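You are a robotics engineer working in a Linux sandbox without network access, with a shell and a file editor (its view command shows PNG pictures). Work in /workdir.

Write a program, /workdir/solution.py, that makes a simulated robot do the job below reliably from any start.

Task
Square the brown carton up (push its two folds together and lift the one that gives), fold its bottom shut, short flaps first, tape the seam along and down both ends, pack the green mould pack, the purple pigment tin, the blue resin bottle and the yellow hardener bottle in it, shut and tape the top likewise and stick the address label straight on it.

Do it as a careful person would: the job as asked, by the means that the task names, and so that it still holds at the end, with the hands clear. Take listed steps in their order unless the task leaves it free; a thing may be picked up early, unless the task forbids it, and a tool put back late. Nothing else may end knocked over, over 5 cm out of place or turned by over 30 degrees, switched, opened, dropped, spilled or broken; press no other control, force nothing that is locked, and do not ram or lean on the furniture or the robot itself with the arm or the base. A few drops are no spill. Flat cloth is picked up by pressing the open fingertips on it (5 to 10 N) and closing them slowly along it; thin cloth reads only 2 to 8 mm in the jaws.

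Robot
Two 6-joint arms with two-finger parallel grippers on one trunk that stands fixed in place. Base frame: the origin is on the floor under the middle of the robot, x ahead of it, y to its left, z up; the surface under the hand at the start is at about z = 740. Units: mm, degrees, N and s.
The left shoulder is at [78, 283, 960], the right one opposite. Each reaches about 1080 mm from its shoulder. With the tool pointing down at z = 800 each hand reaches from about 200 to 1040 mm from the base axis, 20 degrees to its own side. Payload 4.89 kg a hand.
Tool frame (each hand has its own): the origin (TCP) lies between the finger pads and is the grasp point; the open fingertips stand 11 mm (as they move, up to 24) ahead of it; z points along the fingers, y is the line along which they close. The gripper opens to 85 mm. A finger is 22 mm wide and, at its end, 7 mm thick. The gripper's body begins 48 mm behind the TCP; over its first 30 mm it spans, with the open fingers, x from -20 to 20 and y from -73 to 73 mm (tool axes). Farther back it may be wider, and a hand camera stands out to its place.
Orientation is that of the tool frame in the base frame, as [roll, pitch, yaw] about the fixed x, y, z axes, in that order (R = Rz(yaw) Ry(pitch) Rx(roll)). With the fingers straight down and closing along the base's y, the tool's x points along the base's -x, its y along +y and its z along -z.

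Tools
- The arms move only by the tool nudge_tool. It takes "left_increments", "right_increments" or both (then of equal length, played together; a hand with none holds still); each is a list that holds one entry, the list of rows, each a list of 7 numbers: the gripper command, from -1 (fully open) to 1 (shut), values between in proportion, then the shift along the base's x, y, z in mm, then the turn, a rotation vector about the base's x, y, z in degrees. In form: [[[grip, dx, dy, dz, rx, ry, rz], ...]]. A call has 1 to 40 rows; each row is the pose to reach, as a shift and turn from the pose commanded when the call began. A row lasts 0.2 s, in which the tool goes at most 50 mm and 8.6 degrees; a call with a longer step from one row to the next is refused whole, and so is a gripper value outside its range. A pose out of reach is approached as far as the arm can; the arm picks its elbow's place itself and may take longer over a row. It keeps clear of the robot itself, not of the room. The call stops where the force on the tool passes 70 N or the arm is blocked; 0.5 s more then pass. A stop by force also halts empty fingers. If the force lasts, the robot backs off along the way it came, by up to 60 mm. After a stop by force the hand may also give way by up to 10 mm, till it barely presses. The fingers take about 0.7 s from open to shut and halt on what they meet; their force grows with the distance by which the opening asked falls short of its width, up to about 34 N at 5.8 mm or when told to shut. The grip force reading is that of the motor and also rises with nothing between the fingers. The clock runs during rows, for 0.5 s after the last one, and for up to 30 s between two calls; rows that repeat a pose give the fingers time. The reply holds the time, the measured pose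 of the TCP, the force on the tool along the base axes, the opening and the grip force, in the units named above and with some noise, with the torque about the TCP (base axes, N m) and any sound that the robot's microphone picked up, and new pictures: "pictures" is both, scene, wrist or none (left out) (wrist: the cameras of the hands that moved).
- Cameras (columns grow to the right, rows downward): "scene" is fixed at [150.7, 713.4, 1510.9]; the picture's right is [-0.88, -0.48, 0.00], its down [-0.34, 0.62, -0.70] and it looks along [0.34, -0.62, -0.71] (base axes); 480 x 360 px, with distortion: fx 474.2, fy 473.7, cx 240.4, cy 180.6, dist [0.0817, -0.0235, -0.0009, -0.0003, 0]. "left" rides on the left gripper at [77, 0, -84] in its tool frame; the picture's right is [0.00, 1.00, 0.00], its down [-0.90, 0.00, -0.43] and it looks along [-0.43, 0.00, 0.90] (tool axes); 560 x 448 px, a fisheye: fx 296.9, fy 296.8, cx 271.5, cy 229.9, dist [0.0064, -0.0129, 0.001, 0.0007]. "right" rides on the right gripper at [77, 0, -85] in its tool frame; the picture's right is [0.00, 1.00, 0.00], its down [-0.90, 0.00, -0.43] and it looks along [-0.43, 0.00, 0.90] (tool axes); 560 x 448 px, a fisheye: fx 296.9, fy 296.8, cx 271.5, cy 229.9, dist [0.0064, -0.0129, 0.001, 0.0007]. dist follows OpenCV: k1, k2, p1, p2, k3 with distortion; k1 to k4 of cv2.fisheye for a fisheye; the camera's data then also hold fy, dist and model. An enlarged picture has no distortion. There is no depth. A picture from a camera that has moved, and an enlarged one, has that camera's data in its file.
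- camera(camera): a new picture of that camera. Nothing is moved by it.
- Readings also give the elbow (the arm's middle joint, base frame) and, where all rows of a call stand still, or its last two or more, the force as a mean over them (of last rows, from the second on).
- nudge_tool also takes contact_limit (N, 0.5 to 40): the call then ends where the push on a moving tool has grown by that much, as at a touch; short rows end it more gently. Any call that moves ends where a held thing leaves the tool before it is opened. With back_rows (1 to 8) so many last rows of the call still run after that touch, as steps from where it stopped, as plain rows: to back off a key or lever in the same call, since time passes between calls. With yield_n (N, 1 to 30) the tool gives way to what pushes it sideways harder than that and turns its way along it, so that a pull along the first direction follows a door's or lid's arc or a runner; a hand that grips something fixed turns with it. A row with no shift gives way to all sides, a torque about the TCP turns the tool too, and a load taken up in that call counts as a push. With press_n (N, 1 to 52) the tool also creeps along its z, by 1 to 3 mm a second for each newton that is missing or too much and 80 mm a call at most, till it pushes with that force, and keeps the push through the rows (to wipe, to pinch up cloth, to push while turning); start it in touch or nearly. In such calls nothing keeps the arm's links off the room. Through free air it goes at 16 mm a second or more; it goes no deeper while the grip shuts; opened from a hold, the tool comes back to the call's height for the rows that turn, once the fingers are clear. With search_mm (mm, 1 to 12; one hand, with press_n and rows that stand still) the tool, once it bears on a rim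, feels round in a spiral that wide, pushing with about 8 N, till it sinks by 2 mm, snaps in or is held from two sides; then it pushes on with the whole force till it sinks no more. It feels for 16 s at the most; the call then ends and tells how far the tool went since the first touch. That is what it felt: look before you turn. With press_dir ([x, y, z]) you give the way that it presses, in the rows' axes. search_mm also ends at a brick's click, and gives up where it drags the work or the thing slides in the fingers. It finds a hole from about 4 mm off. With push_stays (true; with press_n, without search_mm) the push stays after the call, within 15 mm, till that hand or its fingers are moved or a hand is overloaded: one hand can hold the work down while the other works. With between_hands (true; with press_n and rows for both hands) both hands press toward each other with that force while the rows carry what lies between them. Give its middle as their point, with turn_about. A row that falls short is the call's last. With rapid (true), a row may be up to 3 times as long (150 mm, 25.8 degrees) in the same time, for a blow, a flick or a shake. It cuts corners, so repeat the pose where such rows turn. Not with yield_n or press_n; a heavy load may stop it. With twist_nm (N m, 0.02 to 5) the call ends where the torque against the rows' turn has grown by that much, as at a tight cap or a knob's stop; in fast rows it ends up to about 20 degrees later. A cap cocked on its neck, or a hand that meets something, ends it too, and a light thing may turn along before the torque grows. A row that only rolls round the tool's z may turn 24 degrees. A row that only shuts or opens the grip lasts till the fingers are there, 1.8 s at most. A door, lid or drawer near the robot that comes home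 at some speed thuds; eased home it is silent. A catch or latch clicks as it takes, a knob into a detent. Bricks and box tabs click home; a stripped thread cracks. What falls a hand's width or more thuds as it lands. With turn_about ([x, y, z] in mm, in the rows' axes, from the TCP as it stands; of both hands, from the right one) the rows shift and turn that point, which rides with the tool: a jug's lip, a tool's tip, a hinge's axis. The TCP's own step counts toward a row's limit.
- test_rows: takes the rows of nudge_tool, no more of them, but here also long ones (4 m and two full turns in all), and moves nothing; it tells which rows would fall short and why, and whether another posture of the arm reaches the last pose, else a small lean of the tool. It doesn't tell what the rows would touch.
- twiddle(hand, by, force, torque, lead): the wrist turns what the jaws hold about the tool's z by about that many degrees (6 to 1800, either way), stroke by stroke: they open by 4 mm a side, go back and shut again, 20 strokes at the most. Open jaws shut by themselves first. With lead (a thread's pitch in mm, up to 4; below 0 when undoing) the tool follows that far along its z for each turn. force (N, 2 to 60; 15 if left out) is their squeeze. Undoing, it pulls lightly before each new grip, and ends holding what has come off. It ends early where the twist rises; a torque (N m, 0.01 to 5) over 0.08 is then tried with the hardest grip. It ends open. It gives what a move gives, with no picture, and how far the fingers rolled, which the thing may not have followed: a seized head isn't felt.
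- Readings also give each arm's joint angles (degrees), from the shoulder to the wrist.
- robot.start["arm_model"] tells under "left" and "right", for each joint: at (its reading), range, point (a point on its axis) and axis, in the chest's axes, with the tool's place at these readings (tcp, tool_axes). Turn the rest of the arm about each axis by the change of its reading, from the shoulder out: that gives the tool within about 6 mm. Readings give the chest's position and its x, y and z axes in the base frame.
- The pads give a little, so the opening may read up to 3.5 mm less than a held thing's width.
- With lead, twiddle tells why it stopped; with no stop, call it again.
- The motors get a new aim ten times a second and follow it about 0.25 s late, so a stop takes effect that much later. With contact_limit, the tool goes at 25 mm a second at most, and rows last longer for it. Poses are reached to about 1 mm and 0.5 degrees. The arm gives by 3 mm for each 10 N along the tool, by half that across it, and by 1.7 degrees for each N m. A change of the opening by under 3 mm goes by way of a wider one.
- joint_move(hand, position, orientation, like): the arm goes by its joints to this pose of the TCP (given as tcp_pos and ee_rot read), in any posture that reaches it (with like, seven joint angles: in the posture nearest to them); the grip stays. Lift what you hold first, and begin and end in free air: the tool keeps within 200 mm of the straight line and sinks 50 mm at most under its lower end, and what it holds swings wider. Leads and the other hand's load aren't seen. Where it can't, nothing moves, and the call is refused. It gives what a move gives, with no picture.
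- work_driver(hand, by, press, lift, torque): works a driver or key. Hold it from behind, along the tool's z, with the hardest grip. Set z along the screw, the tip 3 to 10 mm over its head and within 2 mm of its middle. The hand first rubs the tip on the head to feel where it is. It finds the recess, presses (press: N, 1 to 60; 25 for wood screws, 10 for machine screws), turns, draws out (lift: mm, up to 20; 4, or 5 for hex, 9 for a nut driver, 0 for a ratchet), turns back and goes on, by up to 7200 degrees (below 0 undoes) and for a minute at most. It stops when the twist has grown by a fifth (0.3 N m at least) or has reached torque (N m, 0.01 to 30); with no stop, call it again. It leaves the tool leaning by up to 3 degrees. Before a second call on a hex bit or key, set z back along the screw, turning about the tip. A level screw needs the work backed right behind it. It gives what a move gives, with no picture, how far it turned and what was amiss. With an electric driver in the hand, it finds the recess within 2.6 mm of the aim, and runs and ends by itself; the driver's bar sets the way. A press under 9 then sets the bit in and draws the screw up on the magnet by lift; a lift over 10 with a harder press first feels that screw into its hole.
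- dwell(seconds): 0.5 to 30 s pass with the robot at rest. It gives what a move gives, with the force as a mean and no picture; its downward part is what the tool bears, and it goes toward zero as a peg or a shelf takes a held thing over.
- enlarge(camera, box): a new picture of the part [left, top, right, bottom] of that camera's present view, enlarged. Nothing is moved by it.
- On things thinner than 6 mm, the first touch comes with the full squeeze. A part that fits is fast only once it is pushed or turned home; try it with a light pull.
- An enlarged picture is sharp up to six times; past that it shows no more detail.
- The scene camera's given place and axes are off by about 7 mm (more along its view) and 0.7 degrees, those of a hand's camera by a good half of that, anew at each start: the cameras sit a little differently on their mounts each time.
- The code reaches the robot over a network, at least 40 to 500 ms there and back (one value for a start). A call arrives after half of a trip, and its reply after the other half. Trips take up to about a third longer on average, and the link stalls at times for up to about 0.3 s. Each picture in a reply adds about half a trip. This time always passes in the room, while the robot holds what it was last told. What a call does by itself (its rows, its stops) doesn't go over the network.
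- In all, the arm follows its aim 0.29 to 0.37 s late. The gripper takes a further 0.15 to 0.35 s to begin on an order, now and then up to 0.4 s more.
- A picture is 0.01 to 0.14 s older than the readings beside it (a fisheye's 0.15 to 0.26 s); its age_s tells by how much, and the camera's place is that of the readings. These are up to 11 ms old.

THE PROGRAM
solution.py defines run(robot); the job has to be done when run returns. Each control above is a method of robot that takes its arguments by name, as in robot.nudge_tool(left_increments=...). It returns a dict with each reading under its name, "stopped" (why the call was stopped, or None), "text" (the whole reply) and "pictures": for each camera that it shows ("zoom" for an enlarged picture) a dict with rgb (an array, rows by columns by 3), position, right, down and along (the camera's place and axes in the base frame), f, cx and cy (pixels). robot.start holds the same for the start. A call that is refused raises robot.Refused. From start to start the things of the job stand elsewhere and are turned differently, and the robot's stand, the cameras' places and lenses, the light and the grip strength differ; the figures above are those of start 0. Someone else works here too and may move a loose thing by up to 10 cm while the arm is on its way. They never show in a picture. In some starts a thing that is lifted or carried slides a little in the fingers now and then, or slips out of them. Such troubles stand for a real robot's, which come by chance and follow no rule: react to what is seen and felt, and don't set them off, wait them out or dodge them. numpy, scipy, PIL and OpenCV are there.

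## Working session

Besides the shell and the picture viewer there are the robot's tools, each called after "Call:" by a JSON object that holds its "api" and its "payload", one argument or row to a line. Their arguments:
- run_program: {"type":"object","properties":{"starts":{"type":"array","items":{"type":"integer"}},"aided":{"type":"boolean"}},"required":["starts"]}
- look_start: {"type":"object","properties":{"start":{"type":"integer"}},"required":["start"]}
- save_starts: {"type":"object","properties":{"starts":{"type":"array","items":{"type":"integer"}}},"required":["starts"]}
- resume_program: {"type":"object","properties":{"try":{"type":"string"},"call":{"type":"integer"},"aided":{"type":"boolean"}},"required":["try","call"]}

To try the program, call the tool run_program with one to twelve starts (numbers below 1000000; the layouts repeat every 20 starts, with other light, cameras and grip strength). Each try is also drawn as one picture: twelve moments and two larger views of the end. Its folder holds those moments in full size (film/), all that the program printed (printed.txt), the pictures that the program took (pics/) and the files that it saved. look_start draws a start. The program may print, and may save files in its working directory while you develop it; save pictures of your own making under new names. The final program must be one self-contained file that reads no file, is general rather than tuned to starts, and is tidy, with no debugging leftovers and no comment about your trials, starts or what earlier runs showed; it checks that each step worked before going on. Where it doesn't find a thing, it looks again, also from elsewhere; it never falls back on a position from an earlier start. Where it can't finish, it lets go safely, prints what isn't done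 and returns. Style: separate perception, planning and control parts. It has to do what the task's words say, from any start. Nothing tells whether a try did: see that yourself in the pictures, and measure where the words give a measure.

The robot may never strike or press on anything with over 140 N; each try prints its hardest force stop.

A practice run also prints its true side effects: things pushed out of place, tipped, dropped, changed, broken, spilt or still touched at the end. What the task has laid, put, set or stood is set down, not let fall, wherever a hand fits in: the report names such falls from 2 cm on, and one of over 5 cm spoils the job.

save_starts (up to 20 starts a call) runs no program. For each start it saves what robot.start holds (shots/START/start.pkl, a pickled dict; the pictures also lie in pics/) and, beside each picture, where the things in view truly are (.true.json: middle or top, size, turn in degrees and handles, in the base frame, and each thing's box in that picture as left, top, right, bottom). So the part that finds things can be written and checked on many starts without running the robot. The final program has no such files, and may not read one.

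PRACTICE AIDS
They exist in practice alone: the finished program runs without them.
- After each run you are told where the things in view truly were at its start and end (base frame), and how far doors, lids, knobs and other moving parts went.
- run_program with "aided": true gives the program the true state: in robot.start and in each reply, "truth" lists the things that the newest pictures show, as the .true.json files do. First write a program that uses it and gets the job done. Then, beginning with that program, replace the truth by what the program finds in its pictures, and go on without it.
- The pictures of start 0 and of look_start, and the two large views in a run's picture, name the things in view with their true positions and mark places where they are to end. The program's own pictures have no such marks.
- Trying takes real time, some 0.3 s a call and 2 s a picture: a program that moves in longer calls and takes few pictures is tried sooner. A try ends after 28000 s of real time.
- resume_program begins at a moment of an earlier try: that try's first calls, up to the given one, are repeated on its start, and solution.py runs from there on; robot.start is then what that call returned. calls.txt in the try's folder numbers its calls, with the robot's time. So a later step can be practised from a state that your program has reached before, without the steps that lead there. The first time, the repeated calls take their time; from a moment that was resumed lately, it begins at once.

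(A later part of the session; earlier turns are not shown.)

View /workdir/v/a.png

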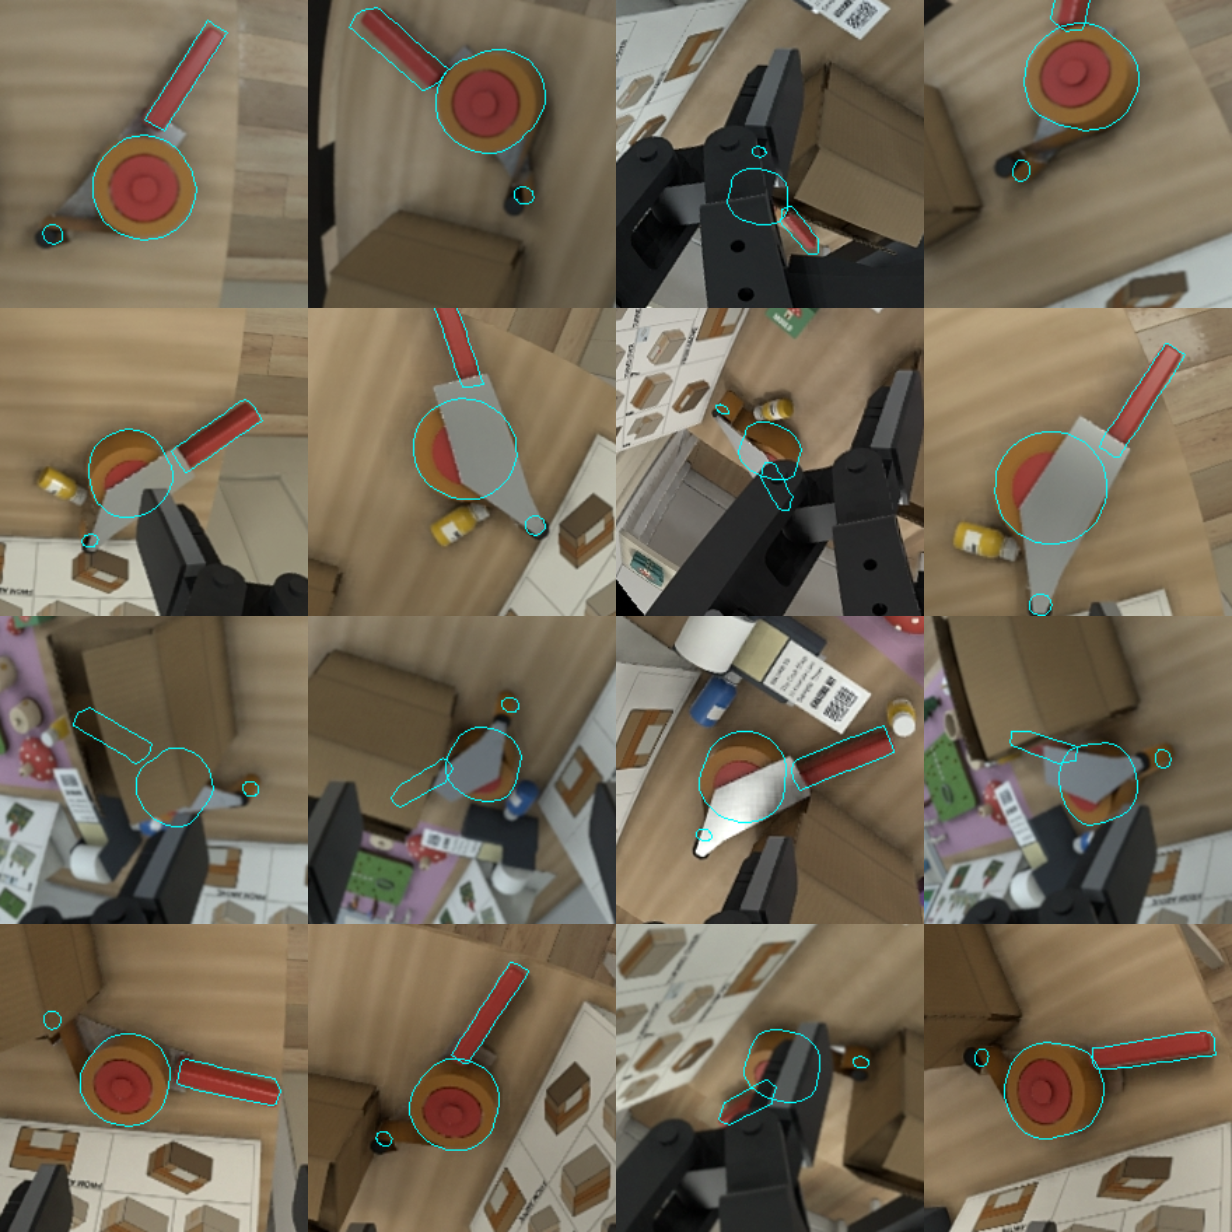

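```bash
cd /workdir && wc -l base.py eyes.py plan.py work.py && cat base.py
```

```text
   534 base.py
   670 eyes.py
   776 plan.py
   816 work.py
  2796 total
"""Makes up, packs, tapes and labels a carton with two arms.

The parts, in order: geometry and shapes, perception, planning, control.
Lengths are in mm, angles in degrees and forces in N.
"""
import contextlib
import functools
import itertools
import re

import cv2
import numpy as np
from scipy import ndimage
from scipy.optimize import least_squares
from scipy.spatial import ConvexHull

# ================================================================ geometry

HANDS = ("left", "right")
SIDE = {"left": 1, "right": -1}
OTHER = {"left": "right", "right": "left"}
X, Y, Z = np.eye(3)
TABLE = 740.0


class Failed(Exception):
    """A step cannot be finished."""


def require(condition, complaint):
    if not condition:
        raise Failed(complaint)


def vec(*values):
    return np.array(values, float)


def dot(a, b):
    return (a * b).sum(-1)


def norm(v):
    return np.sqrt(dot(v, v))


def unit(v):
    return v / (norm(v)[..., None] + 1e-12)


def sin(degrees):
    return np.sin(np.radians(degrees))


def cos(degrees):
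    return np.cos(np.radians(degrees))


def wrap(degrees, period=360):
    return (degrees + period / 2) % period - period / 2


def heading(v):
    return np.degrees(np.arctan2(v[..., 1], v[..., 0]))


def level(angle):
    return np.stack([cos(angle), sin(angle), np.zeros_like(angle)], -1)


def turn(vector):
    return cv2.Rodrigues(np.radians(vector))[0]


def rotvec(matrix):
    return np.degrees(cv2.Rodrigues(matrix)[0][:, 0])


def rx(degrees):
    return turn(X * degrees)


def ry(degrees):
    return turn(Y * degrees)


def rz(degrees):
    return turn(Z * degrees)


DOWN = ry(180)


def leaning(tilt):
    """Fingers down and leaning toward -x, with the camera toward +x."""
    return ry(tilt) @ rz(180) @ DOWN


class Frame:
    """A rigid pose. `@` chains frames or maps points out of the frame; `+` and `-` shift it."""

    def __init__(self, p=(0, 0, 0), R=np.eye(3)):
        self.p, self.R = np.array(p, float), R

    def __matmul__(self, other):
        if isinstance(other, Frame):
            return Frame(self.p + self.R @ other.p, self.R @ other.R)
        return self.p + np.asarray(other, float) @ self.R.T

    def __add__(self, shift):
        return Frame(self.p + shift, self.R)

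    def __sub__(self, shift):
        return Frame(self.p - shift, self.R)

    def inverse(self):
        return Frame(-self.R.T @ self.p, self.R.T)

    def turned(self, yaw):
        return Frame(self.p, self.R @ rz(yaw))

    def toward(self, other, part):
        return Frame(self.p + (other.p - self.p) * part, turn(rotvec(other.R @ self.R.T) * part) @ self.R)

    def apart(self, other):
        return norm(other.p - self.p), norm(rotvec(other.R @ self.R.T))

    @property
    def yaw(self):
        return heading(self.R[:, 0])


def on_table(x, y, yaw=0.0, z=TABLE):
    return Frame((x, y, z), rz(yaw))


def moved(pose, move):
    """A pose shifted and turned (x, y, yaw) on the table."""
    return Frame(pose.p + (*move[:2], 0), rz(move[2]) @ pose.R)


def ring(radius, x=0, y=0, count=12):
    return vec(x, y, 0) + radius * level(np.arange(count) * 360 / count)


def patch(xs, ys, z=0.0):
    return np.array([(x, y, z) for x in xs for y in ys], float)


def best_of(options, score, enough=np.inf, patience=np.inf):
    """The option with the highest score, with that score.

    The search ends at one that scores enough; after `patience` options half of that is enough."""
    top, choice = -np.inf, None
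    for count, option in enumerate(options):
        value = score(option)
        if value > top:
            top, choice = value, option
        if top >= enough / (1 + min(count / patience, 1)):
            break
    return choice, top


class Block:
    """A box about a frame's origin, with its upright edges rounded by `blunt`."""

    def __init__(self, frame, size, blunt=0):
        self.frame, self.half, self.blunt = frame, np.array(size, float) / 2, blunt

    def distance(self, points):
        over = np.abs((points - self.frame.p) @ self.frame.R) - self.half
        flat = over[..., :2] + self.blunt
        over = np.stack([norm(np.maximum(flat, 0)) + np.minimum(flat.max(-1), 0) - self.blunt, over[..., 2]], -1)
        return norm(np.maximum(over, 0)) + np.minimum(over.max(-1), 0)

    def top(self):
        return self.corners()[:, 2].max()

    def corners(self):
        return self.frame @ (self.half * list(itertools.product((-1, 1), repeat=3)))

    def balls(self, radius=12):
        """Balls (x, y, z, radius) along the edges."""
        radius = min(radius, self.half.min())
        axes = [np.linspace(radius - h, h - radius, int((h - radius) / 14) + 2) for h in self.half]
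        grid = np.stack(np.meshgrid(*axes), -1).reshape(-1, 3)
        grid = np.unique(grid[(np.abs(grid) > self.half - radius - 0.1).sum(1) >= 2], axis=0)
        return np.column_stack([self.frame @ grid, np.full(len(grid), radius)])


def carried(frame, balls):
    return np.column_stack([frame @ balls[:, :3], balls[:, 3]])


# ================================================================ the robot's shape

UPPER_ARM, FOREARM, ARM_OFFSET, WRIST_LINK, WRIST_TO_TCP, LONGEST_SPAN = 425.0, 392.0, 134.0, 100.0, 242.1, 812.5
JOINT_LOW, JOINT_HIGH = vec(-165, -50, 12, -60, 8, -172), vec(80, 107, 158, 267, 168, 172)
COLUMN = {hand: vec(60, 420 * SIDE[hand], 960) for hand in HANDS}
TRUNK = Block(Frame((20, 0, 600)), (320, 1100, 410))
LINK_BALLS = (3, 4, 9, 4, 11, 3, 4, 5)
EYE = Frame((77, 0, -85), ry(-25.5) @ rz(90))


def tool_pose(reply, hand):
    roll, pitch, yaw = reply[hand + "_ee_rot"]
    return Frame(reply[hand + "_tcp_pos"], rz(yaw) @ ry(pitch) @ rx(roll))


def joints_for(hand, p, R):
    """Joint angles of the elbow-up posture for tool poses (any number at once)."""
    side, z = SIDE[hand], R[..., 2]
    wrist = p - WRIST_TO_TCP * z - COLUMN[hand]
    swing = heading(wrist) + side * np.degrees(np.arcsin(np.clip(ARM_OFFSET / norm(wrist[..., :2]), -1, 1)))
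    ahead, normal = level(swing), level(swing + 90)
    link = unit(np.cross(z, normal))
    end = wrist - WRIST_LINK * link
    u, v = dot(end, ahead), end[..., 2]
    bend = np.degrees(np.arccos(np.clip((u * u + v * v - UPPER_ARM ** 2 - FOREARM ** 2) / (2 * UPPER_ARM * FOREARM), -1, 1)))
    lean = np.degrees(np.arctan2(u, v) - np.arctan2(FOREARM * sin(bend), UPPER_ARM + FOREARM * cos(bend)))
    pitch = wrap(lean + bend - 14 - np.degrees(np.arctan2(dot(link, ahead), link[..., 2]))) + 104
    yaw = 90 + side * np.degrees(np.arctan2(dot(z, normal), dot(z, np.cross(normal, link))))
    roll = side * np.degrees(np.arctan2(dot(np.cross(link, R[..., 0]), z), -dot(link, R[..., 0])))
    return np.stack([-side * swing, lean, bend, pitch, yaw, roll], -1)


def arm_at(hand, q):
    """Tool position, tool axes and the arm's links (start, end, radius) for joint angles."""
    side = SIDE[hand]
    ahead, normal = level(-side * q[..., 0]), level(90 - side * q[..., 0])

    def along(angle):
        return ahead * sin(angle)[..., None] + Z * cos(angle)[..., None]

    base, inward = COLUMN[hand] + 0 * ahead, -side * normal
    elbow = base + UPPER_ARM * along(q[..., 1])
    end = elbow + FOREARM * along(q[..., 1] + q[..., 2])
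    link = along(q[..., 1] + q[..., 2] - q[..., 3] + 90)
    wrist = end + ARM_OFFSET * inward + WRIST_LINK * link
    z = np.cross(normal, link) * sin(q[..., 4:5]) + inward * cos(q[..., 4:5])
    x = -link * cos(q[..., 5:6]) + side * np.cross(z, link) * sin(q[..., 5:6])
    links = [(base - 160 * Z, base + 10 * Z, 62), (base, base + 148 * inward, 62),
             (base + 138 * inward, elbow + 138 * inward, 52), (elbow + 148 * inward, elbow + 7 * inward, 60),
             (elbow + 7 * inward, end + 7 * inward, 42), (end - 8 * inward, end + 70 * inward, 42),
             (wrist - 125 * link, wrist - 50 * link, 46), (wrist - 25 * z, wrist + 100 * z, 43)]
    return wrist + WRIST_TO_TCP * z, np.stack([x, np.cross(z, x), z], -1), links


def tip_reach(opening):
    """How far the fingertips stand ahead of the TCP."""
    return np.sqrt(57.15 ** 2 - (opening / 2 - 4.9) ** 2) - 33


def gripper_balls(opening):
    """The gripper's body, camera and fingers as balls in the tool frame."""
    tip, half = tip_reach(opening), opening / 2
    balls = [(0, 0, -80, 32), (0, 0, -110, 38), (87, 0, -98, 21), (58, 0, -112, 14), (-47, 0, -110, 19)]
    for s in (1, -1):
        balls += [(x, s * (half + 4), tip - z, 6) for x in (-5, 5) for z in (6, 17, 28)]
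        balls += [(0, s * (half + 9), tip - 42, 15), (0, s * (half * 0.7 + 24), tip - 60, 19), (0, s * (44 + half * 0.22), -62, 19)]
    return np.array(balls, float)


def fingertip(point, R, opening, edge=0):
    """Tool pose that puts the fingertips (edge 1 or -1: their edge toward or away from the camera) at a point."""
    return Frame(point - R @ vec(11 * edge, 0, tip_reach(opening)), R)


def ball_gap(a, b):
    """Least gap between two sets of balls, moment by moment."""
    squares = dot(a[..., :3], a[..., :3])[:, :, None] + dot(b[..., :3], b[..., :3])[:, None] - 2 * a[..., :3] @ b[..., :3].swapaxes(1, 2)
    return (np.sqrt(np.maximum(squares, 0)) - a[:, :, None, 3] - b[:, None, :, 3]).min((1, 2))


class Sweep:
    """One arm in a series of tool poses, as balls. Its measures have a value for each pose."""

    def __init__(self, hand, poses, opening, load=None):
        p, R = np.array([pose.p for pose in poses]), np.array([pose.R for pose in poses])
        self.q = joints_for(hand, p, R)
        arm = [np.concatenate([a + (b - a) * t, np.full((len(p), 1), r)], -1)
               for (a, b, r), count in zip(arm_at(hand, self.q)[2], LINK_BALLS) for t in np.linspace(0, 1, count)]
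        tool = gripper_balls(opening) if load is None else np.vstack([gripper_balls(opening), load])
        tool = np.concatenate([p[:, None] + np.einsum("nij,kj->nki", R, tool[:, :3]),
                               np.broadcast_to(tool[:, 3:], (len(p), len(tool), 1))], -1)
        self.balls = np.concatenate([np.stack(arm, 1), tool], 1)

    def links(self, first, last=None):
        return self.balls[:, sum(LINK_BALLS[:first]):last and sum(LINK_BALLS[:last])]

    def ease(self):
        """Margins to the joint limits, the arm's own links, the trunk and the table, on the scale of a gap in mm."""
        body, span = self.links(3)[:, :sum(LINK_BALLS[3:]) + 5], (UPPER_ARM + FOREARM) * cos(self.q[:, 2] / 2)
        return np.min([5 * np.minimum(self.q - JOINT_LOW, JOINT_HIGH - self.q).min(1), (LONGEST_SPAN - span) / 3,
                       2 * (ball_gap(self.links(0, 3), self.links(6)) - 24), ball_gap(self.links(4, 5), self.links(8)) / 2 - 1,
                       self.gaps([TRUNK]), (body[..., 2] - body[..., 3]).min(1) - TABLE], 0)

    @property
    def jumps(self):
        return np.abs(np.diff(self.q, axis=0)).max(initial=0) > 100

    def gaps(self, obstacles, far=60.0):
        """Least gaps to obstacles, up to `far`."""
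        balls = self.links(3)
        gaps, bottoms = np.full(balls.shape[:2], far), balls[..., 2] - balls[..., 3]
        for obstacle in obstacles:
            low = bottoms < obstacle.top + far
            gaps[low] = np.minimum(gaps[low], obstacle.distance(balls[low, :3]) - balls[low, 3])
        return gaps.min(1)


def arm_gap(a, b):
    """Least gap between two arms, less the distance that the robot keeps from an upper arm."""
    return min(ball_gap(a.links(4), b.links(4)).min(), ball_gap(a.links(2, 4), b.links(2)).min() - 48, ball_gap(a.links(4), b.links(2, 4)).min() - 48)


def balls_to(balls, obstacles, far=100.0):
    """Least gap between balls and obstacles, up to `far`."""
    balls = balls.reshape(-1, 4)
    bottoms = balls[:, 2] - balls[:, 3]
    for obstacle in sorted(obstacles, key=lambda obstacle: obstacle.top):
        low = balls[bottoms < obstacle.top + far]
        far = min(far, (obstacle.distance(low[:, :3]) - low[:, 3]).min(initial=far))
    return far


# ================================================================ the things' shapes


class Item:
    """One of the goods. Its frame lies under its foot, with z along it.

    It is held `depth` below its top with the fingers tilted, and may lean on its way to its place on the carton's floor."""

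    def __init__(self, name, colour, width, height, depth, tilt, place, lean=0, square=False, cap=0):
        self.name, self.colour, self.width, self.height, self.square, self.cap = name, colour, width, height, square, cap
        self.depth, self.tilt, self.place, self.lean = depth, tilt, place, lean

    def __str__(self):
        return self.name

    def middle(self, foot):
        return foot @ (Z * self.height / 2)

    def block(self, foot):
        return Block(Frame(self.middle(foot), foot.R), (self.width, self.width, self.height), 0 if self.square else self.width / 2)

    def balls(self, foot):
        if self.square:
            return self.block(foot).balls()
        ends = min(self.width, self.height) / 2
        return carried(foot, np.array([(0, 0, z, self.width / 2) for z in np.linspace(ends, self.height - ends, 3)]))

    def lying(self, x, y, yaw, base=TABLE):
        """Its frame as it lies on its side with its middle over a point."""
        return Frame((x, y, base + self.width / 2), rz(yaw) @ rx(-90)) @ Frame(-Z * self.height / 2)


def stands(foot):
    return foot.R[2, 2] > 0.9


# The tall goods stand where the short flaps pass them as they are creased.
GOODS = (Item("green mould pack", "green", 55, 42, 21, 17, (0, -37), square=True),
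         Item("purple pigment tin", "purple", 41, 32, 19, 8, (-60, 12), lean=21),
         Item("blue resin bottle", "blue", 38, 80, 40, 12, (-11, 45), cap=12),
         Item("yellow hardener bottle", "yellow", 31, 70, 35, 5, (14, 11), cap=12))

BOARD, FLAP = 3.5, 65.0
HALF, HINGE = (95.0, 65.0), (47.0, 51.0)  # of the short and the long walls: distance from the middle, height of the hinges
SHORT, LONG = 0, 1
END, TOP, FLOOR = HALF[SHORT] + BOARD, 53.0, -46.0
OPEN, FOLDED, SHUT, SPLAYED = (0, 0, 0, 0), (86, 42, 86, 42), (90, 90, 90, 90), (0, -58, 0, -58)


class Carton:
    """The erected carton: x along its seam, z toward the end that is being worked on.

    Walls and flaps count round from +x; a flap's angle counts inward from upright."""

    def __init__(self, frame, upper=OPEN, lower=OPEN, skew=0.0):
        self.frame, self.upper, self.lower, self.skew = frame, vec(*upper), vec(*lower), skew

    def changed(self, **changes):
        return Carton(**{**vars(self), **changes})

    def with_flaps(self, kind, angle):
        return self.changed(upper=np.where(np.arange(4) % 2 == kind, angle, self.upper))

    def reversed(self):
        """The same carton, described from its other end."""
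        return Carton(self.frame @ Frame(R=rx(180)), self.lower[[0, 3, 2, 1]], self.upper[[0, 3, 2, 1]], -self.skew)

    def forward(self):
        """The same carton, described with x away from the robot."""
        if self.frame.R[0, 0] >= 0:
            return self
        return Carton(self.frame.turned(180), np.roll(self.upper, 2), np.roll(self.lower, 2), self.skew)

    def wall(self, k):
        """Frame in the middle of a wall's inner face, with x outward."""
        across = HALF[LONG] * vec(sin(self.skew), cos(self.skew), 0)
        middle = (HALF[SHORT] * X, across)[k % 2] * (1 if k < 2 else -1)
        return self.frame @ Frame(middle, rz(90 * k - self.skew * (k % 2 == SHORT)))

    def flap(self, k, end=1):
        hinge = self.wall(k) @ Frame((BOARD / 2, 0, end * HINGE[k % 2]), ry(-end * (self.upper if end > 0 else self.lower)[k]))
        return Block(hinge @ Frame(Z * end * FLAP / 2), (BOARD, 2 * HALF[1 - k % 2] - 4, FLAP))

    def walls(self):
        return [Block(self.wall(k) @ Frame(X * BOARD / 2), (BOARD, 2 * HALF[1 - k % 2] + BOARD, 2 * HINGE[k % 2])) for k in range(4)]

    def panels(self):
        return self.walls() + [self.flap(k, end) for end in (1, -1) for k in range(4)]

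    def hull(self, panels=None):
        corners = self.frame.inverse() @ np.vstack([panel.corners() for panel in panels or self.panels()])
        return Block(self.frame @ Frame((corners.min(0) + corners.max(0)) / 2), np.ptp(corners, axis=0))

    def blocks(self):
        """The carton as an obstacle: its upper flaps and its body, which is hollow while it stands wide open."""
        panels = self.panels()
        return panels[:8] if self.gapes else [self.hull(panels[:4] + panels[8:]), *panels[4:8]]

    @property
    def lies(self):
        return abs(self.frame.R[2, 1]) > 0.7

    @property
    def gapes(self):
        return self.upper[LONG] < -20

    def set_down(self):
        """The same carton at the height at which it rests on the table."""
        return self.changed(frame=self.frame + Z * (TABLE - self.hull().corners()[:, 2].min()))


# The flat carton's frame lies under its middle, with x toward its top and y toward the fold that stays down.
STAYING_FOLD, RISING_FOLD = 157.0, -163.0


def flat_block(flat):
    return Block(flat @ Frame((0, (STAYING_FOLD + RISING_FOLD) / 2, 6)), (232, STAYING_FOLD - RISING_FOLD, 12))


# The gun's frame lies in its middle, with x toward its head and z along the roll's axle.
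GUN_HEIGHT, GUN_WEIGHT, HUB_RADIUS, HUB_FACE = 29.0, vec(0, 0, -4.0), 35.6, 25.0
USUAL_GRIP = Frame((-54.5, -17.5, -5.5), leaning(-35.5))
HANDLE, HANDLE_END, ROLL, ROLLER, ROLLER_RADIUS = vec(-48, -18, 0), vec(-130, -18, 0), vec(36.5, 8, 0), vec(141.5, -51, 0), 12.0
GUN_BALLS = np.vstack([[(*ROLL + 30 * level(angle), 27) for angle in range(0, 360, 40)], [(x, -18, 0, 16) for x in range(-140, -20, 22)],
                       [(141, -51, z, 13) for z in (-16, 0, 16)], [(100, -35, z, 22) for z in (-8, 8)]])


def lies_ready(gun):
    """Whether the gun lies flat on the table with its roll up."""
    return gun.R[2, 2] > cos(10) and gun.p[2] < TABLE + GUN_HEIGHT + 10


def gun_blocks(gun):
    return [Block(gun @ Frame(ROLL), (109, 109, 50), 54.5), Block(gun @ Frame(ROLL), (36, 36, 60), 18),
            Block(gun @ Frame((-90, -18, 0)), (126, 22, 36)), Block(gun @ Frame((105, -30, 0), rz(-30)), (104, 56, 58), 14)]


# The label's frame lies on the table under its middle, with x toward the feeder; the leaflet's at its foot, with x to the back.
LABEL_HEIGHT, LABEL_PART, PINCH = 75.0, 100 / 3, 13.0
HELD_LABEL_BALLS = np.array([(x, 0, z, 12) for x in (-16, 16) for z in (35, 60, 85, 105)], float)


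def feeder_blocks(label):
    return [Block(label @ Frame((80, 0, 37)), (140, 72, 74)), Block(label @ Frame((100, 0, 68)), (100, 72, 136))]


def label_block(label):
    return Block(label @ Frame(Z * LABEL_HEIGHT), (100, 54, 6))


def pinched_label(tool):
    """The frame of a label that stands straight out of shut fingers, face up."""
    ahead, up = tool.R[:, 2], tool.R[:, 1] * np.sign(tool.R[2, 1])
    return Frame(tool.p + (tip_reach(0) - PINCH + 50) * ahead, np.column_stack([ahead, np.cross(up, ahead), up]))


def leaflet_blocks(leaflet):
    """The leaning board, and the wall behind it."""
    return [Block(leaflet @ Frame((104, 0, 132), ry(36)), (14, 424, 330)), Block(leaflet @ Frame((305, 0, 500)), (200, 3000, 1000))]


class Bench:
    """What is known of the table and of the things on it."""

    def __init__(self, fixed, table, flat, gun, label, goods):
        self.fixed, self.table, self.flat, self.gun, self.label, self.goods = fixed, table, flat, gun, label, goods
        self.carton, self.taken, self.packed = None, set(), set()

    def pose(self, thing):
        """Where a thing is: one of the goods, or "carton", "gun" or "label"."""
        return {**self.goods, "carton": self.carton.frame if self.carton else self.flat, "gun": self.gun, "label": self.label}[thing]

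    def put(self, thing, pose):
        if thing in GOODS:
            self.goods[thing] = pose
        elif thing == "carton" and self.carton:
            self.put_carton(self.carton.changed(frame=pose))
        else:
            setattr(self, "flat" if thing == "carton" else thing, pose)

    def put_carton(self, carton):
        """Notes the carton's new state. The goods in it go along."""
        self.goods.update({item: carton.frame @ self.carton.frame.inverse() @ foot for item, foot in self.goods.items() if self.inside(item)})
        self.carton = carton

    def floors(self, point):
        """The heights on which a thing may rest at a point: the table's, or else those of the open carton's floor and of the goods on it."""
        if self.carton and self.carton.gapes and (np.abs(self.carton.frame.inverse() @ point)[:2] < HALF).all():
            return [self.carton.frame.p[2] + FLOOR + rise for rise in (-1, 19, 39)]
        return [TABLE]

    def inside(self, item):
        return self.floors(item.middle(self.goods[item]))[0] > TABLE

    def movable(self, *leaving):
        """The goods that could be moved aside, but for some."""
        return [item for item in GOODS if item not in (*leaving, *self.taken) and not self.inside(item)]

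    def obstacles(self, *without):
        things = {item: [item.block(foot)] for item, foot in self.goods.items() if not ("carton" in without and self.inside(item))}
        things.update(gun=gun_blocks(self.gun), label=[label_block(self.label)],
                      carton=self.carton.blocks() if self.carton else [flat_block(self.flat)])
        return self.fixed + [block for name, blocks in things.items() if name not in {*without, *self.taken} for block in blocks]

    def supports(self, points):
        """Whether points lie over the part of the table that is known to be there."""
        return (points[..., :2] @ self.table[:, :2].T + self.table[:, 2]).max() <= 0
```

```bash
cd /workdir && sed -n 1,420p plan.py
```

```text
from base import *

# ================================================================ planning: room for the arms

ROOMY, TIGHT = 20.0, 6.0
SLACK = 5.0  # by how much the balls and blocks overstate the true shapes
RESTS = {hand: [Frame((x, y * SIDE[hand], z), DOWN) for x, y, z in ((480, 330, 1100), (450, 480, 1100), (420, 620, 1100), (520, 260, 1250),
                                                                    (330, 760, 1100), (150, 860, 1100))] for hand in HANDS}
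RESTING = {hand: [Sweep(hand, [pose], 85) for pose in RESTS[hand][::-1]] for hand in HANDS}


def densify(paths, step, angle):
    """Waypoints of one or both hands, filled in evenly and in step."""
    dense = {hand: [path[0]] for hand, path in paths.items()}
    for k in range(1, len(next(iter(paths.values())))):
        count = max(max(d / step, a / angle) for d, a in (path[k - 1].apart(path[k]) for path in paths.values()))
        count = max(1, int(np.ceil(count - 1e-6)))
        for hand, path in paths.items():
            dense[hand] += [path[k - 1].toward(path[k], i / count) for i in range(1, count)] + [path[k]]
    return dense


class Motion:
    """Waypoints of one or both hands in named stages, with the jaws' openings and what the hands carry."""

    def __init__(self, openings, loads=None, **stages):
        self.openings, self.loads, self.stages = openings, loads or {}, stages
        self.paths = {hand: [pose for stage in stages.values() for pose in stage[hand]] for hand in openings}
        self.start = {hand: path[0] for hand, path in self.paths.items()}
        self.freight = np.zeros((0, 4))

    def __getitem__(self, stage):
        return self.stages[stage]

    def sweeps(self):
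        dense = densify(self.paths, 40, 15)
        return {hand: Sweep(hand, path, self.openings[hand], self.loads.get(hand)) for hand, path in dense.items()}

    def ease(self):
        """The room that the robot leaves itself. An idle arm is taken to be as far out of the way as it can."""
        sweeps, hand = self.sweeps.values(), next(iter(self.sweeps))
        if any(sweep.jumps for sweep in sweeps):
            return -1000.0
        others = [self.sweeps[OTHER[hand]]] if len(sweeps) == 2 else RESTING[OTHER[hand]]
        return 2 * min(*(sweep.ease().min() for sweep in sweeps), best_of(others, lambda other: arm_gap(self.sweeps[hand], other), 23)[1])

    @property
    def balls(self):
        return np.vstack([sweep.links(2).reshape(-1, 4) for sweep in self.sweeps.values()] + [self.freight])

    def room(self, obstacles):
        return balls_to(self.balls, obstacles, min(self.ease, 45)) if self.ease > -SLACK else self.ease


def roomiest(motions, obstacles, enough=ROOMY):
    motion, room = best_of(motions, lambda motion: motion.room(obstacles), enough)
    motion.margin = room
    return motion


class Series(list):
    """Motions that follow one another."""

    @property
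    def margin(self):
        return min(motion.margin for motion in self)

    @property
    def balls(self):
        return np.vstack([motion.balls for motion in self])

    @property
    def start(self):
        return self[0].start

    @property
    def openings(self):
        return self[0].openings


def sparing(planner):
    """A plan that keeps clear of the goods if there is room for one, else one that takes no notice of them.

    A planner's arguments name the things that it may disregard."""
    plan = planner()
    return plan if plan.margin >= 12 else max(plan, planner(*GOODS), key=lambda option: option.margin)


def thin_out(paths, step=47.0, angle=8.3):
    """Resamples paths evenly, leaving out their start."""
    count = len(next(iter(paths.values())))
    lengths = [max(max(d / step, a / angle) for d, a in (path[k].apart(path[k + 1]) for path in paths.values())) for k in range(count - 1)]
    marks = np.concatenate([[0], np.cumsum(np.maximum(lengths, 1e-6))])
    places = np.interp(np.linspace(0, marks[-1], int(marks[-1]) + 2), marks, np.arange(count)).clip(0, count - 1 - 1e-9)[1:]
    return {hand: [path[int(s)].toward(path[int(s) + 1], s % 1) for s in places] for hand, path in paths.items()}


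def joint_line(hand, start, end):
    """Poses along a straight line in joint space."""
    q0, q1 = (joints_for(hand, pose.p, pose.R) for pose in (start, end))
    p, R, _ = arm_at(hand, q0 + (q1 - q0) * np.linspace(0, 1, 13)[1:-1, None])
    return [start, *map(Frame, p, R), end]


def straight_line(hand, start, end):
    return [start.toward(end, part) for part in np.linspace(0, 1, 13)]


def plan_travel(starts, goals, openings, loads, obstacles):
    """A way through free air; a hand without a goal stands still. Returns None if there is none."""
    def motion(paths):
        count = len(next(iter(paths.values())))
        return Motion(openings, loads, way={hand: paths.get(hand, [starts[hand]] * count) for hand in HANDS})

    first, last = (motion({hand: [poses[hand]] for hand in goals}) for poses in (starts, goals))
    if last.ease <= 0:
        return None
    wanted = min(32.0, first.room(obstacles), last.room(obstacles)) - 2
    rises = ((0, 0), (60, 60), (0, 120), (120, 0), (140, 140), (0, 240), (240, 0), (240, 240))
    ways = (motion({hand: [starts[hand], *line(hand, starts[hand] + rise * Z, goal + fall * Z), goal] for hand, goal in goals.items()})
            for rise, fall in rises for line in (straight_line, joint_line))
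    way = roomiest(ways, obstacles, wanted)
    return thin_out({hand: way.paths[hand] for hand in goals}) if way.margin >= min(wanted, 10.0) else None


def plan_trip(starts, goals, openings, loads, obstacles, together):
    """Ways that bring hands to their goals: both at once, or else in turn, or else by way of poses at the sides."""
    trips = [[goals]] * together + [[{hand: goals[hand]} for hand in order] for order in itertools.permutations(goals) if len(goals) > 1 or not together]
    for sides in zip(*(RESTS[hand][2:] for hand in HANDS)):
        wide = dict(zip(HANDS, sides))
        trips += [[{hand: wide[hand]}, {OTHER[hand]: goals[OTHER[hand]]}, {hand: goals.get(hand, wide[hand])}] for hand in HANDS if OTHER[hand] in goals]
        trips += [[wide, goals]] + [[{hand: wide[hand]}, {OTHER[hand]: wide[OTHER[hand]]}, goals] for hand in HANDS]
    for trip in trips:
        ways, poses = [], dict(starts)
        for leg in trip:
            ways.append(plan_travel(poses, leg, openings, loads, obstacles))
            poses.update(leg)
            if ways[-1] is None:
                break
        else:
            return ways
    raise Failed("there is no free way for the hands")


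def plan_rest(hand, present, busy, obstacles):
    """A pose in which a hand is out of the way of the other's motions; its present one if that will do."""
    def room(pose):
        sweep = Sweep(hand, [pose], 85)
        return min(sweep.gaps(obstacles)[0] + 50, ball_gap(sweep.links(2), busy.balls[None])[0], 2 * arm_gap(sweep, busy.sweeps[OTHER[hand]]))

    return best_of([present, *RESTS[hand]], room, 90)[0]


def viewpoint(eye, target, facing, above=8):
    """Tool pose that puts the hand's camera at `eye`, with the target a little above the picture's middle.

    `facing` is the heading from the camera toward the fingers."""
    along, ahead = unit(target - eye), level(facing)
    right = unit(np.cross(ahead + Z * dot(ahead, along), along))
    return Frame(eye, np.column_stack([right, np.cross(along, right), along]) @ rx(-above)) @ EYE.inverse()


def plan_survey(shift):
    """Poses from which the two hands look over the whole bench."""
    stations = (((330, 270, 1230), (520, 200), 0), ((560, 420, 1220), (600, 130), -70), ((680, 300, 1230), (560, 180), -130),
                ((620, 400, 1180), (620, 250), -20), ((470, 50, 1160), (470, 50), -20), ((420, 330, 1160), (760, 220), 10))

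    def pose(hand, eye, target, facing):
        mirror = vec(1, SIDE[hand], 1)
        return viewpoint((eye + shift) * mirror, vec(*target, TABLE) * mirror, facing * SIDE[hand])

    return [{"left": pose("left", *stations[i]), "right": pose("right", *stations[j])} for i, j in enumerate((0, 1, 2, 4, 3, 5))]


def plan_look(hand, target, bearing, obstacles, reaches=(230, 170, 110), rise=290):
    """A pose from which a hand looks down on a point, from about a bearing."""
    def pose(bearing, reach, twist):
        return viewpoint(target + reach * level(bearing) + rise * Z, target, bearing + 180 + twist)

    return roomiest((Motion({hand: 85}, view={hand: [pose(bearing + off, reach, twist)]})
                     for reach in reaches for off in (0, 12, -12, 25, -25) for twist in (0, 30, -30)), obstacles, 40)


def plan_end_looks(carton, obstacles):
    """Looks of the left hand at the carton's far end and of the right hand at its near end."""
    return [plan_look(hand, carton.wall(wall) @ (25 * Z), carton.wall(wall).yaw + 20, obstacles, (140, 115, 90), 200) for hand, wall in zip(HANDS, (0, 2))]


def joined(looks):
    """The looks for which there is room, as one if the hands can take them at the same time."""
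    looks = [look for look in looks if look.margin > TIGHT]
    if len(looks) < 2:
        return looks
    both = Motion(dict.fromkeys(HANDS, 85), view={hand: path for look in looks for hand, path in look.paths.items()})
    return [both] if both.ease > TIGHT else looks


# ================================================================ planning: making up the carton


SLIDE = 125.0  # how far the carton slides toward the lifting hand as it opens


def squaring(flat, holder, lifter, height):
    """One hand backs the fold that stays down, the other squeezes the rising fold and lifts it past upright."""
    def hold(y, z, tilt=8):
        return flat @ fingertip(vec(0, STAYING_FOLD + y, z + 0.6), rz(90) @ leaning(tilt), 40, -1)

    def lift(y, z):
        return flat @ fingertip(vec(0, RISING_FOLD + y, z + 0.6 + height * np.interp(z, (20, 60), (1, 0))), rz(90) @ leaning(-8), 40, 1)

    def arc(angle, radius, lead=0):
        return lift(130 - SLIDE * (1 - cos(min(angle, 90))) - radius * cos(angle) + lead, 4 + radius * sin(angle))

    def backing(angle, squeeze):
        tilt = np.interp(angle, (55, 107), (8, 42))
        z = 0.6 + 22 * sin(tilt) + np.interp(angle, (60, 100), (0, 4))
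        wall = (z - 4) / np.tan(np.radians(angle)) if angle > 65 else 0
        return hold(1 - SLIDE * (1 - cos(min(angle, 90))) - squeeze + np.interp(angle, (60, 90), (0, 2)) - wall, z, tilt)

    def rising(steps):
        return {holder: [backing(*step) for step in steps],
                lifter: [arc(angle, np.interp(angle, (30, 70, 90, 107), (134, 132, 130, 129)), squeeze) for angle, squeeze in steps]}

    last, out = backing(107, 0), flat.R[:, 1]
    aside = Frame(last.p + 130 * out + 220 * Z, hold(0, 0, 25).R)
    motion = Motion({holder: 40, lifter: 40},
                    down={holder: [hold(9, 100), hold(9, 14)], lifter: [lift(-9, 100), lift(-9, 14)]},
                    squeeze={holder: [hold(y, 3.6) for y in (9, 1, -11)], lifter: [lift(y, 8) for y in (-9, -1, 11)]},
                    open=rising([(8, 11), (14, 10), (20, 7), (30, 3)]),
                    rise=rising([(40, 1)] + [(angle, 0) for angle in (50, 60, 70, 80, 90, 99, 107)]),
                    hand_over={holder: [last, last + 7 * out + 14 * Z, last + 30 * out + 70 * Z, aside], lifter: [arc(110, 128, 1)] * 4},
                    over={holder: [aside] * 3, lifter: [arc(116, 129, 4), arc(123, 130, 8), arc(129, 131, 10)]},
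                    press={holder: [aside], lifter: [arc(142, 131, 10)]},
                    back={holder: [aside] * 6, lifter: [arc(125, 131, 8), arc(115, 132, 6), arc(105, 133, 4), arc(95, 135, 2), arc(88, 150), arc(88, 190)]})
    motion.holder, motion.lifter, motion.freight = holder, lifter, squared(flat).hull().balls(4) + (0, 0, 0, -4)
    return motion


def plan_squaring(flat, obstacles, height=0.0):
    """`height` raises the place at which the lifting fingers meet their fold."""
    return roomiest((squaring(flat, hand, OTHER[hand], height) for hand in HANDS), obstacles)


def squared(flat):
    """The carton as it lies after squaring, described from its bottom."""
    return Carton(flat @ Frame((0, 78 - SLIDE, HALF[LONG] + BOARD), ry(-90) @ rz(90)))


def plan_drag(flat, goal, obstacles):
    """The open fingertips of one hand press on the flat carton and slide it."""
    places = [flat.toward(goal, part) for part in (0.25, 0.5, 0.75, 1)]

    def dragging(hand, yaw):
        grip = fingertip(vec(0, 0, 9), rz(yaw) @ DOWN, 85)
        motion = Motion({hand: 85}, down={hand: [flat @ grip + 110 * Z, flat @ grip + 12 * Z]},
                        slide={hand: [place @ grip for place in places]}, up={hand: [goal @ grip + 110 * Z]})
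        motion.hand, motion.freight = hand, np.vstack([flat_block(place).balls(2) for place in places[1:]])
        return motion

    return roomiest((dragging(hand, yaw) for hand in HANDS for yaw in (0, 90, -90)), obstacles)


def plan_flat_place(bench, enough=8):
    """The flat carton's place if it can be squared and taken up there, or else the nearest such place to which it can slide."""
    obstacles, rim = bench.obstacles("carton", *GOODS), flat_block(Frame()).balls(2)
    least_gap = min(balls_to(carried(bench.flat, rim), obstacles) - 1, 10)

    def room(goal):
        if min(balls_to(carried(bench.flat.toward(goal, part), rim), obstacles) for part in (0.3, 0.6, 1)) < least_gap:
            return -np.inf
        margin = plan_squaring(goal, obstacles).margin
        if margin < TIGHT or not bench.supports(goal @ patch((-60, 60), (-150, 150), 0)):
            return min(margin, 0)
        return min(margin, plan_carry(squared(goal), squared(goal), obstacles).margin)

    if room(bench.flat) >= enough:
        return bench.flat
    moves = itertools.product(range(-90, 91, 15), range(-90, 91, 15), (0, -12, 12, -24, 24))
    moves = sorted(moves, key=lambda move: np.hypot(*move[:2]) + 3 * abs(move[2]))
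    return best_of((moved(bench.flat, move) for move in moves[:400]), room, 18)[0]


class Carry:
    """Both hands squeeze a pair of walls, the left one `wall`, and carry the carton to a new pose."""

    def __init__(self, start, goal, wall, pitch, tilt):
        self.start, self.goal, self.grip = start, goal, Frame(start.frame.p, rz(start.wall(wall).yaw - 90))
        self.end = goal.frame @ start.frame.inverse() @ self.grip
        self.yaw = wrap(heading(self.end.R[:, 1]) - heading(self.grip.R[:, 1]))
        self.roll = rotvec(self.grip.R.T @ rz(-self.yaw) @ self.end.R)[1]
        self.sides = {hand: Frame(R=ry(pitch - self.roll / 2) @ rz(90 * SIDE[hand])) for hand in HANDS}
        self.touch = fingertip(X * (HALF[wall % 2] + BOARD), leaning(tilt), 60, -1)

    @property
    def squares(self):
        """Whether the fingertips lie across the carton's folds, so that the squeeze keeps it square."""
        return abs(dot((self.grip @ self.sides["left"]).R[:, 1], self.start.frame.R[:, 2])) < cos(17)

    def hands(self, *steps):
        """The hands' poses for poses of the carton, each with the gap to its walls."""
        return {hand: [pose @ side @ (self.touch + gap * X) for pose, gap in steps] for hand, side in self.sides.items()}

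    def motion(self, height):
        grip, end, hands = self.grip, self.end, self.hands
        hull = self.start.hull()
        hull = Block(grip.inverse() @ hull.frame, 2 * hull.half)
        corners, balls = hull.corners(), hull.balls(6)

        def aloft(part):
            R = rz(self.yaw * part) @ grip.R @ ry(self.roll * part)
            return Frame((*(grip.p + (end.p - grip.p) * part)[:2], max(height, TABLE + 14 - (corners @ R[2]).min())), R)

        flight = [aloft(part) for part in np.linspace(0, 1, 10)] + [end + 6 * Z]
        motion = Motion({hand: 60 for hand in HANDS}, near=hands((grip + 90 * Z, 35), (grip, 16)), squeeze=hands((grip, -3.5)),
                        carry=hands(*((pose, -3.5) for pose in flight)), off=hands((end, 16)), away=hands((end + 110 * Z, 40)))
        motion.freight, motion.goal = np.vstack([carried(pose, balls) for pose in flight[::2]]), self.goal
        return motion


def room_at_ends(carries, obstacles):
    """For each of some carries, the room that the hands have where they take hold and where they let go."""
    ends = [carry.hands((carry.grip, 16), (carry.end, 16)) for carry in carries]
    sweeps = [Sweep(hand, [pose for end in ends for pose in end[hand]], 60) for hand in HANDS]
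    return np.min([np.minimum(2 * sweep.ease(), sweep.gaps(obstacles, ROOMY + 5)) for sweep in sweeps], 0).reshape(-1, 2).min(1)


def plan_carry(start, goal, obstacles):
    """The best carry by a pair of walls that are upright at both its ends."""
    walls = [k for k in range(0, 4, 2 if start.gapes else 1)
             if max(abs(carton.wall(k).R[2, 0]) for carton in (start, goal)) < 0.5 and start.wall(k).R[1, 0] > -0.5]
    walls.sort(key=lambda k: -start.wall(k).R[1, 0] - goal.wall(k).R[1, 0])
    carries = [Carry(start, goal, wall, pitch, tilt) for tilt in (25, 35) for wall in walls for pitch in (10, 0, 20, -8, -15, -22, 30)]
    carries = [carry for carry in carries if carry.squares]
    best = None
    for room, carry in sorted(zip(room_at_ends(carries, obstacles), carries), key=lambda option: -option[0]):
        if best and (best.margin >= min(room - 1, ROOMY) or room < 0):
            break
        motion = roomiest(map(carry.motion, (0, 900, 955) if room > 0 else (0,)), obstacles, min(room - 1, ROOMY))
        best = motion if best is None or motion.margin > best.margin else best
    return best


def plan_shift(bench, room_there):
    """The nearest place to which the carton can be carried and at which `room_there` gives a good margin, or None."""
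    start, obstacles = bench.carton, bench.obstacles("carton")

    def room(goal):
        if not bench.supports(goal.frame @ patch((-90, 90), (-60, 60))) or balls_to(goal.hull().balls(), obstacles) < 5:
            return -np.inf
        bench.put_carton(goal)
        margin = room_there()
        bench.put_carton(start)
        return min(margin, plan_carry(start, goal, obstacles).margin) if margin > 0 else margin

    moves = sorted(itertools.product(range(-120, 121, 20), range(-120, 121, 20), (0,)), key=lambda move: np.hypot(*move[:2]))
    goal, margin = best_of((start.changed(frame=moved(start.frame, move)) for move in moves[1:]), room, 14, 60)
    return goal if margin > 2 else None


def plan_carries(start, routes, obstacles):
    """The carries along the best of several series of places."""
    def carries(route):
        series = Series()
        for before, after in zip([start, *route], route):
            series.append(plan_carry(before, after, obstacles))
            if series.margin < 0:
                break
        return series

    return best_of(map(carries, routes), lambda series: series.margin, 15)[0]


def plan_standing_up(tube, spot, obstacles):
    """The carries by which the squared carton comes to stand bottom up at the work spot."""
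    def standing(place, yaw):
        return Carton(on_table(*place[:2], yaw)).set_down()

    def lying(place, yaw):
        return tube.changed(frame=Frame((*place[:2], tube.frame.p[2]), rz(yaw - tube.frame.yaw) @ tube.frame.R))

    side, here = np.sign(sin(tube.frame.yaw)), tube.frame.p
    ends = [standing(spot.p, spot.yaw + half) for half in (0, 180)]
    middles = [(place, side * 90 + yaw) for place in (spot.p, (spot.p + here) / 2, here) for yaw in (0, -20, 20)]
    routes = [[end] for end in ends if abs(wrap(end.frame.yaw - tube.frame.yaw)) < 35]
    routes += [[standing(*middle), end] for middle in middles for end in ends if abs(wrap(middle[1] - tube.frame.yaw)) < 60]
    routes += [[standing(place, yaw), standing(place, yaw + 0.6 * wrap(end.frame.yaw - yaw)), end] for place, yaw in middles[::3] for end in ends]
    routes += [[lying(*middle), standing(*middle), end] for middle in middles[:3] for end in ends]
    return plan_carries(tube, routes, obstacles)


def plan_turning_over(carton, spot, obstacles):
    """The two quarter turns that bring the carton's other end up at a spot."""
    start = on_table(*carton.frame.p[:2], carton.frame.yaw)

    def route(way, ahead):
        return [carton.changed(frame=start.toward(spot, part) @ Frame(X * shift, ry(180 * way * part))).set_down() for part, shift in ((0.5, ahead), (1, 0))]

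    return plan_carries(carton, (route(way, ahead) for way in (1, -1) for ahead in (25, 0, 55, -30)), obstacles)


def flap_push(carton, wall, angle, reach, tilt, opening, gap=0):
    """Tool pose whose fingers bear on a flap's outer face, `reach` from its hinge."""
    R, out, along = leaning(tilt), vec(cos(angle), 0, sin(angle)), vec(-sin(angle), 0, cos(angle))
    hinge = Z * HINGE[wall % 2] + out * BOARD
    if angle < -tilt:
        return carton.wall(wall) @ fingertip(hinge + FLAP * along + (FLAP - reach) * R[:, 2] + gap * R[:, 0], R, opening, -1)
    return carton.wall(wall) @ fingertip(hinge + reach * along + out * (gap + 11 * abs(out @ R[:, 0])), R, opening)


def folding(carton, left):
    """Both hands fold a pair of flaps in, far enough to stay when they spring back."""
    walls, short = {"left": left, "right": (left + 2) % 4}, left % 2 == SHORT
    opening, first = 14 if short else 60, min(carton.upper[list(walls.values())]) - 4

    def poses(angles, gap=0):
        return {hand: [flap_push(carton, wall, angle, 48 if short else np.interp(angle, (30, 84), (50, 40)),
                                 np.interp(angle, *(((60, 120), (15, 10)) if short else ((-40, 0), (42, 30)))), opening, gap)
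```

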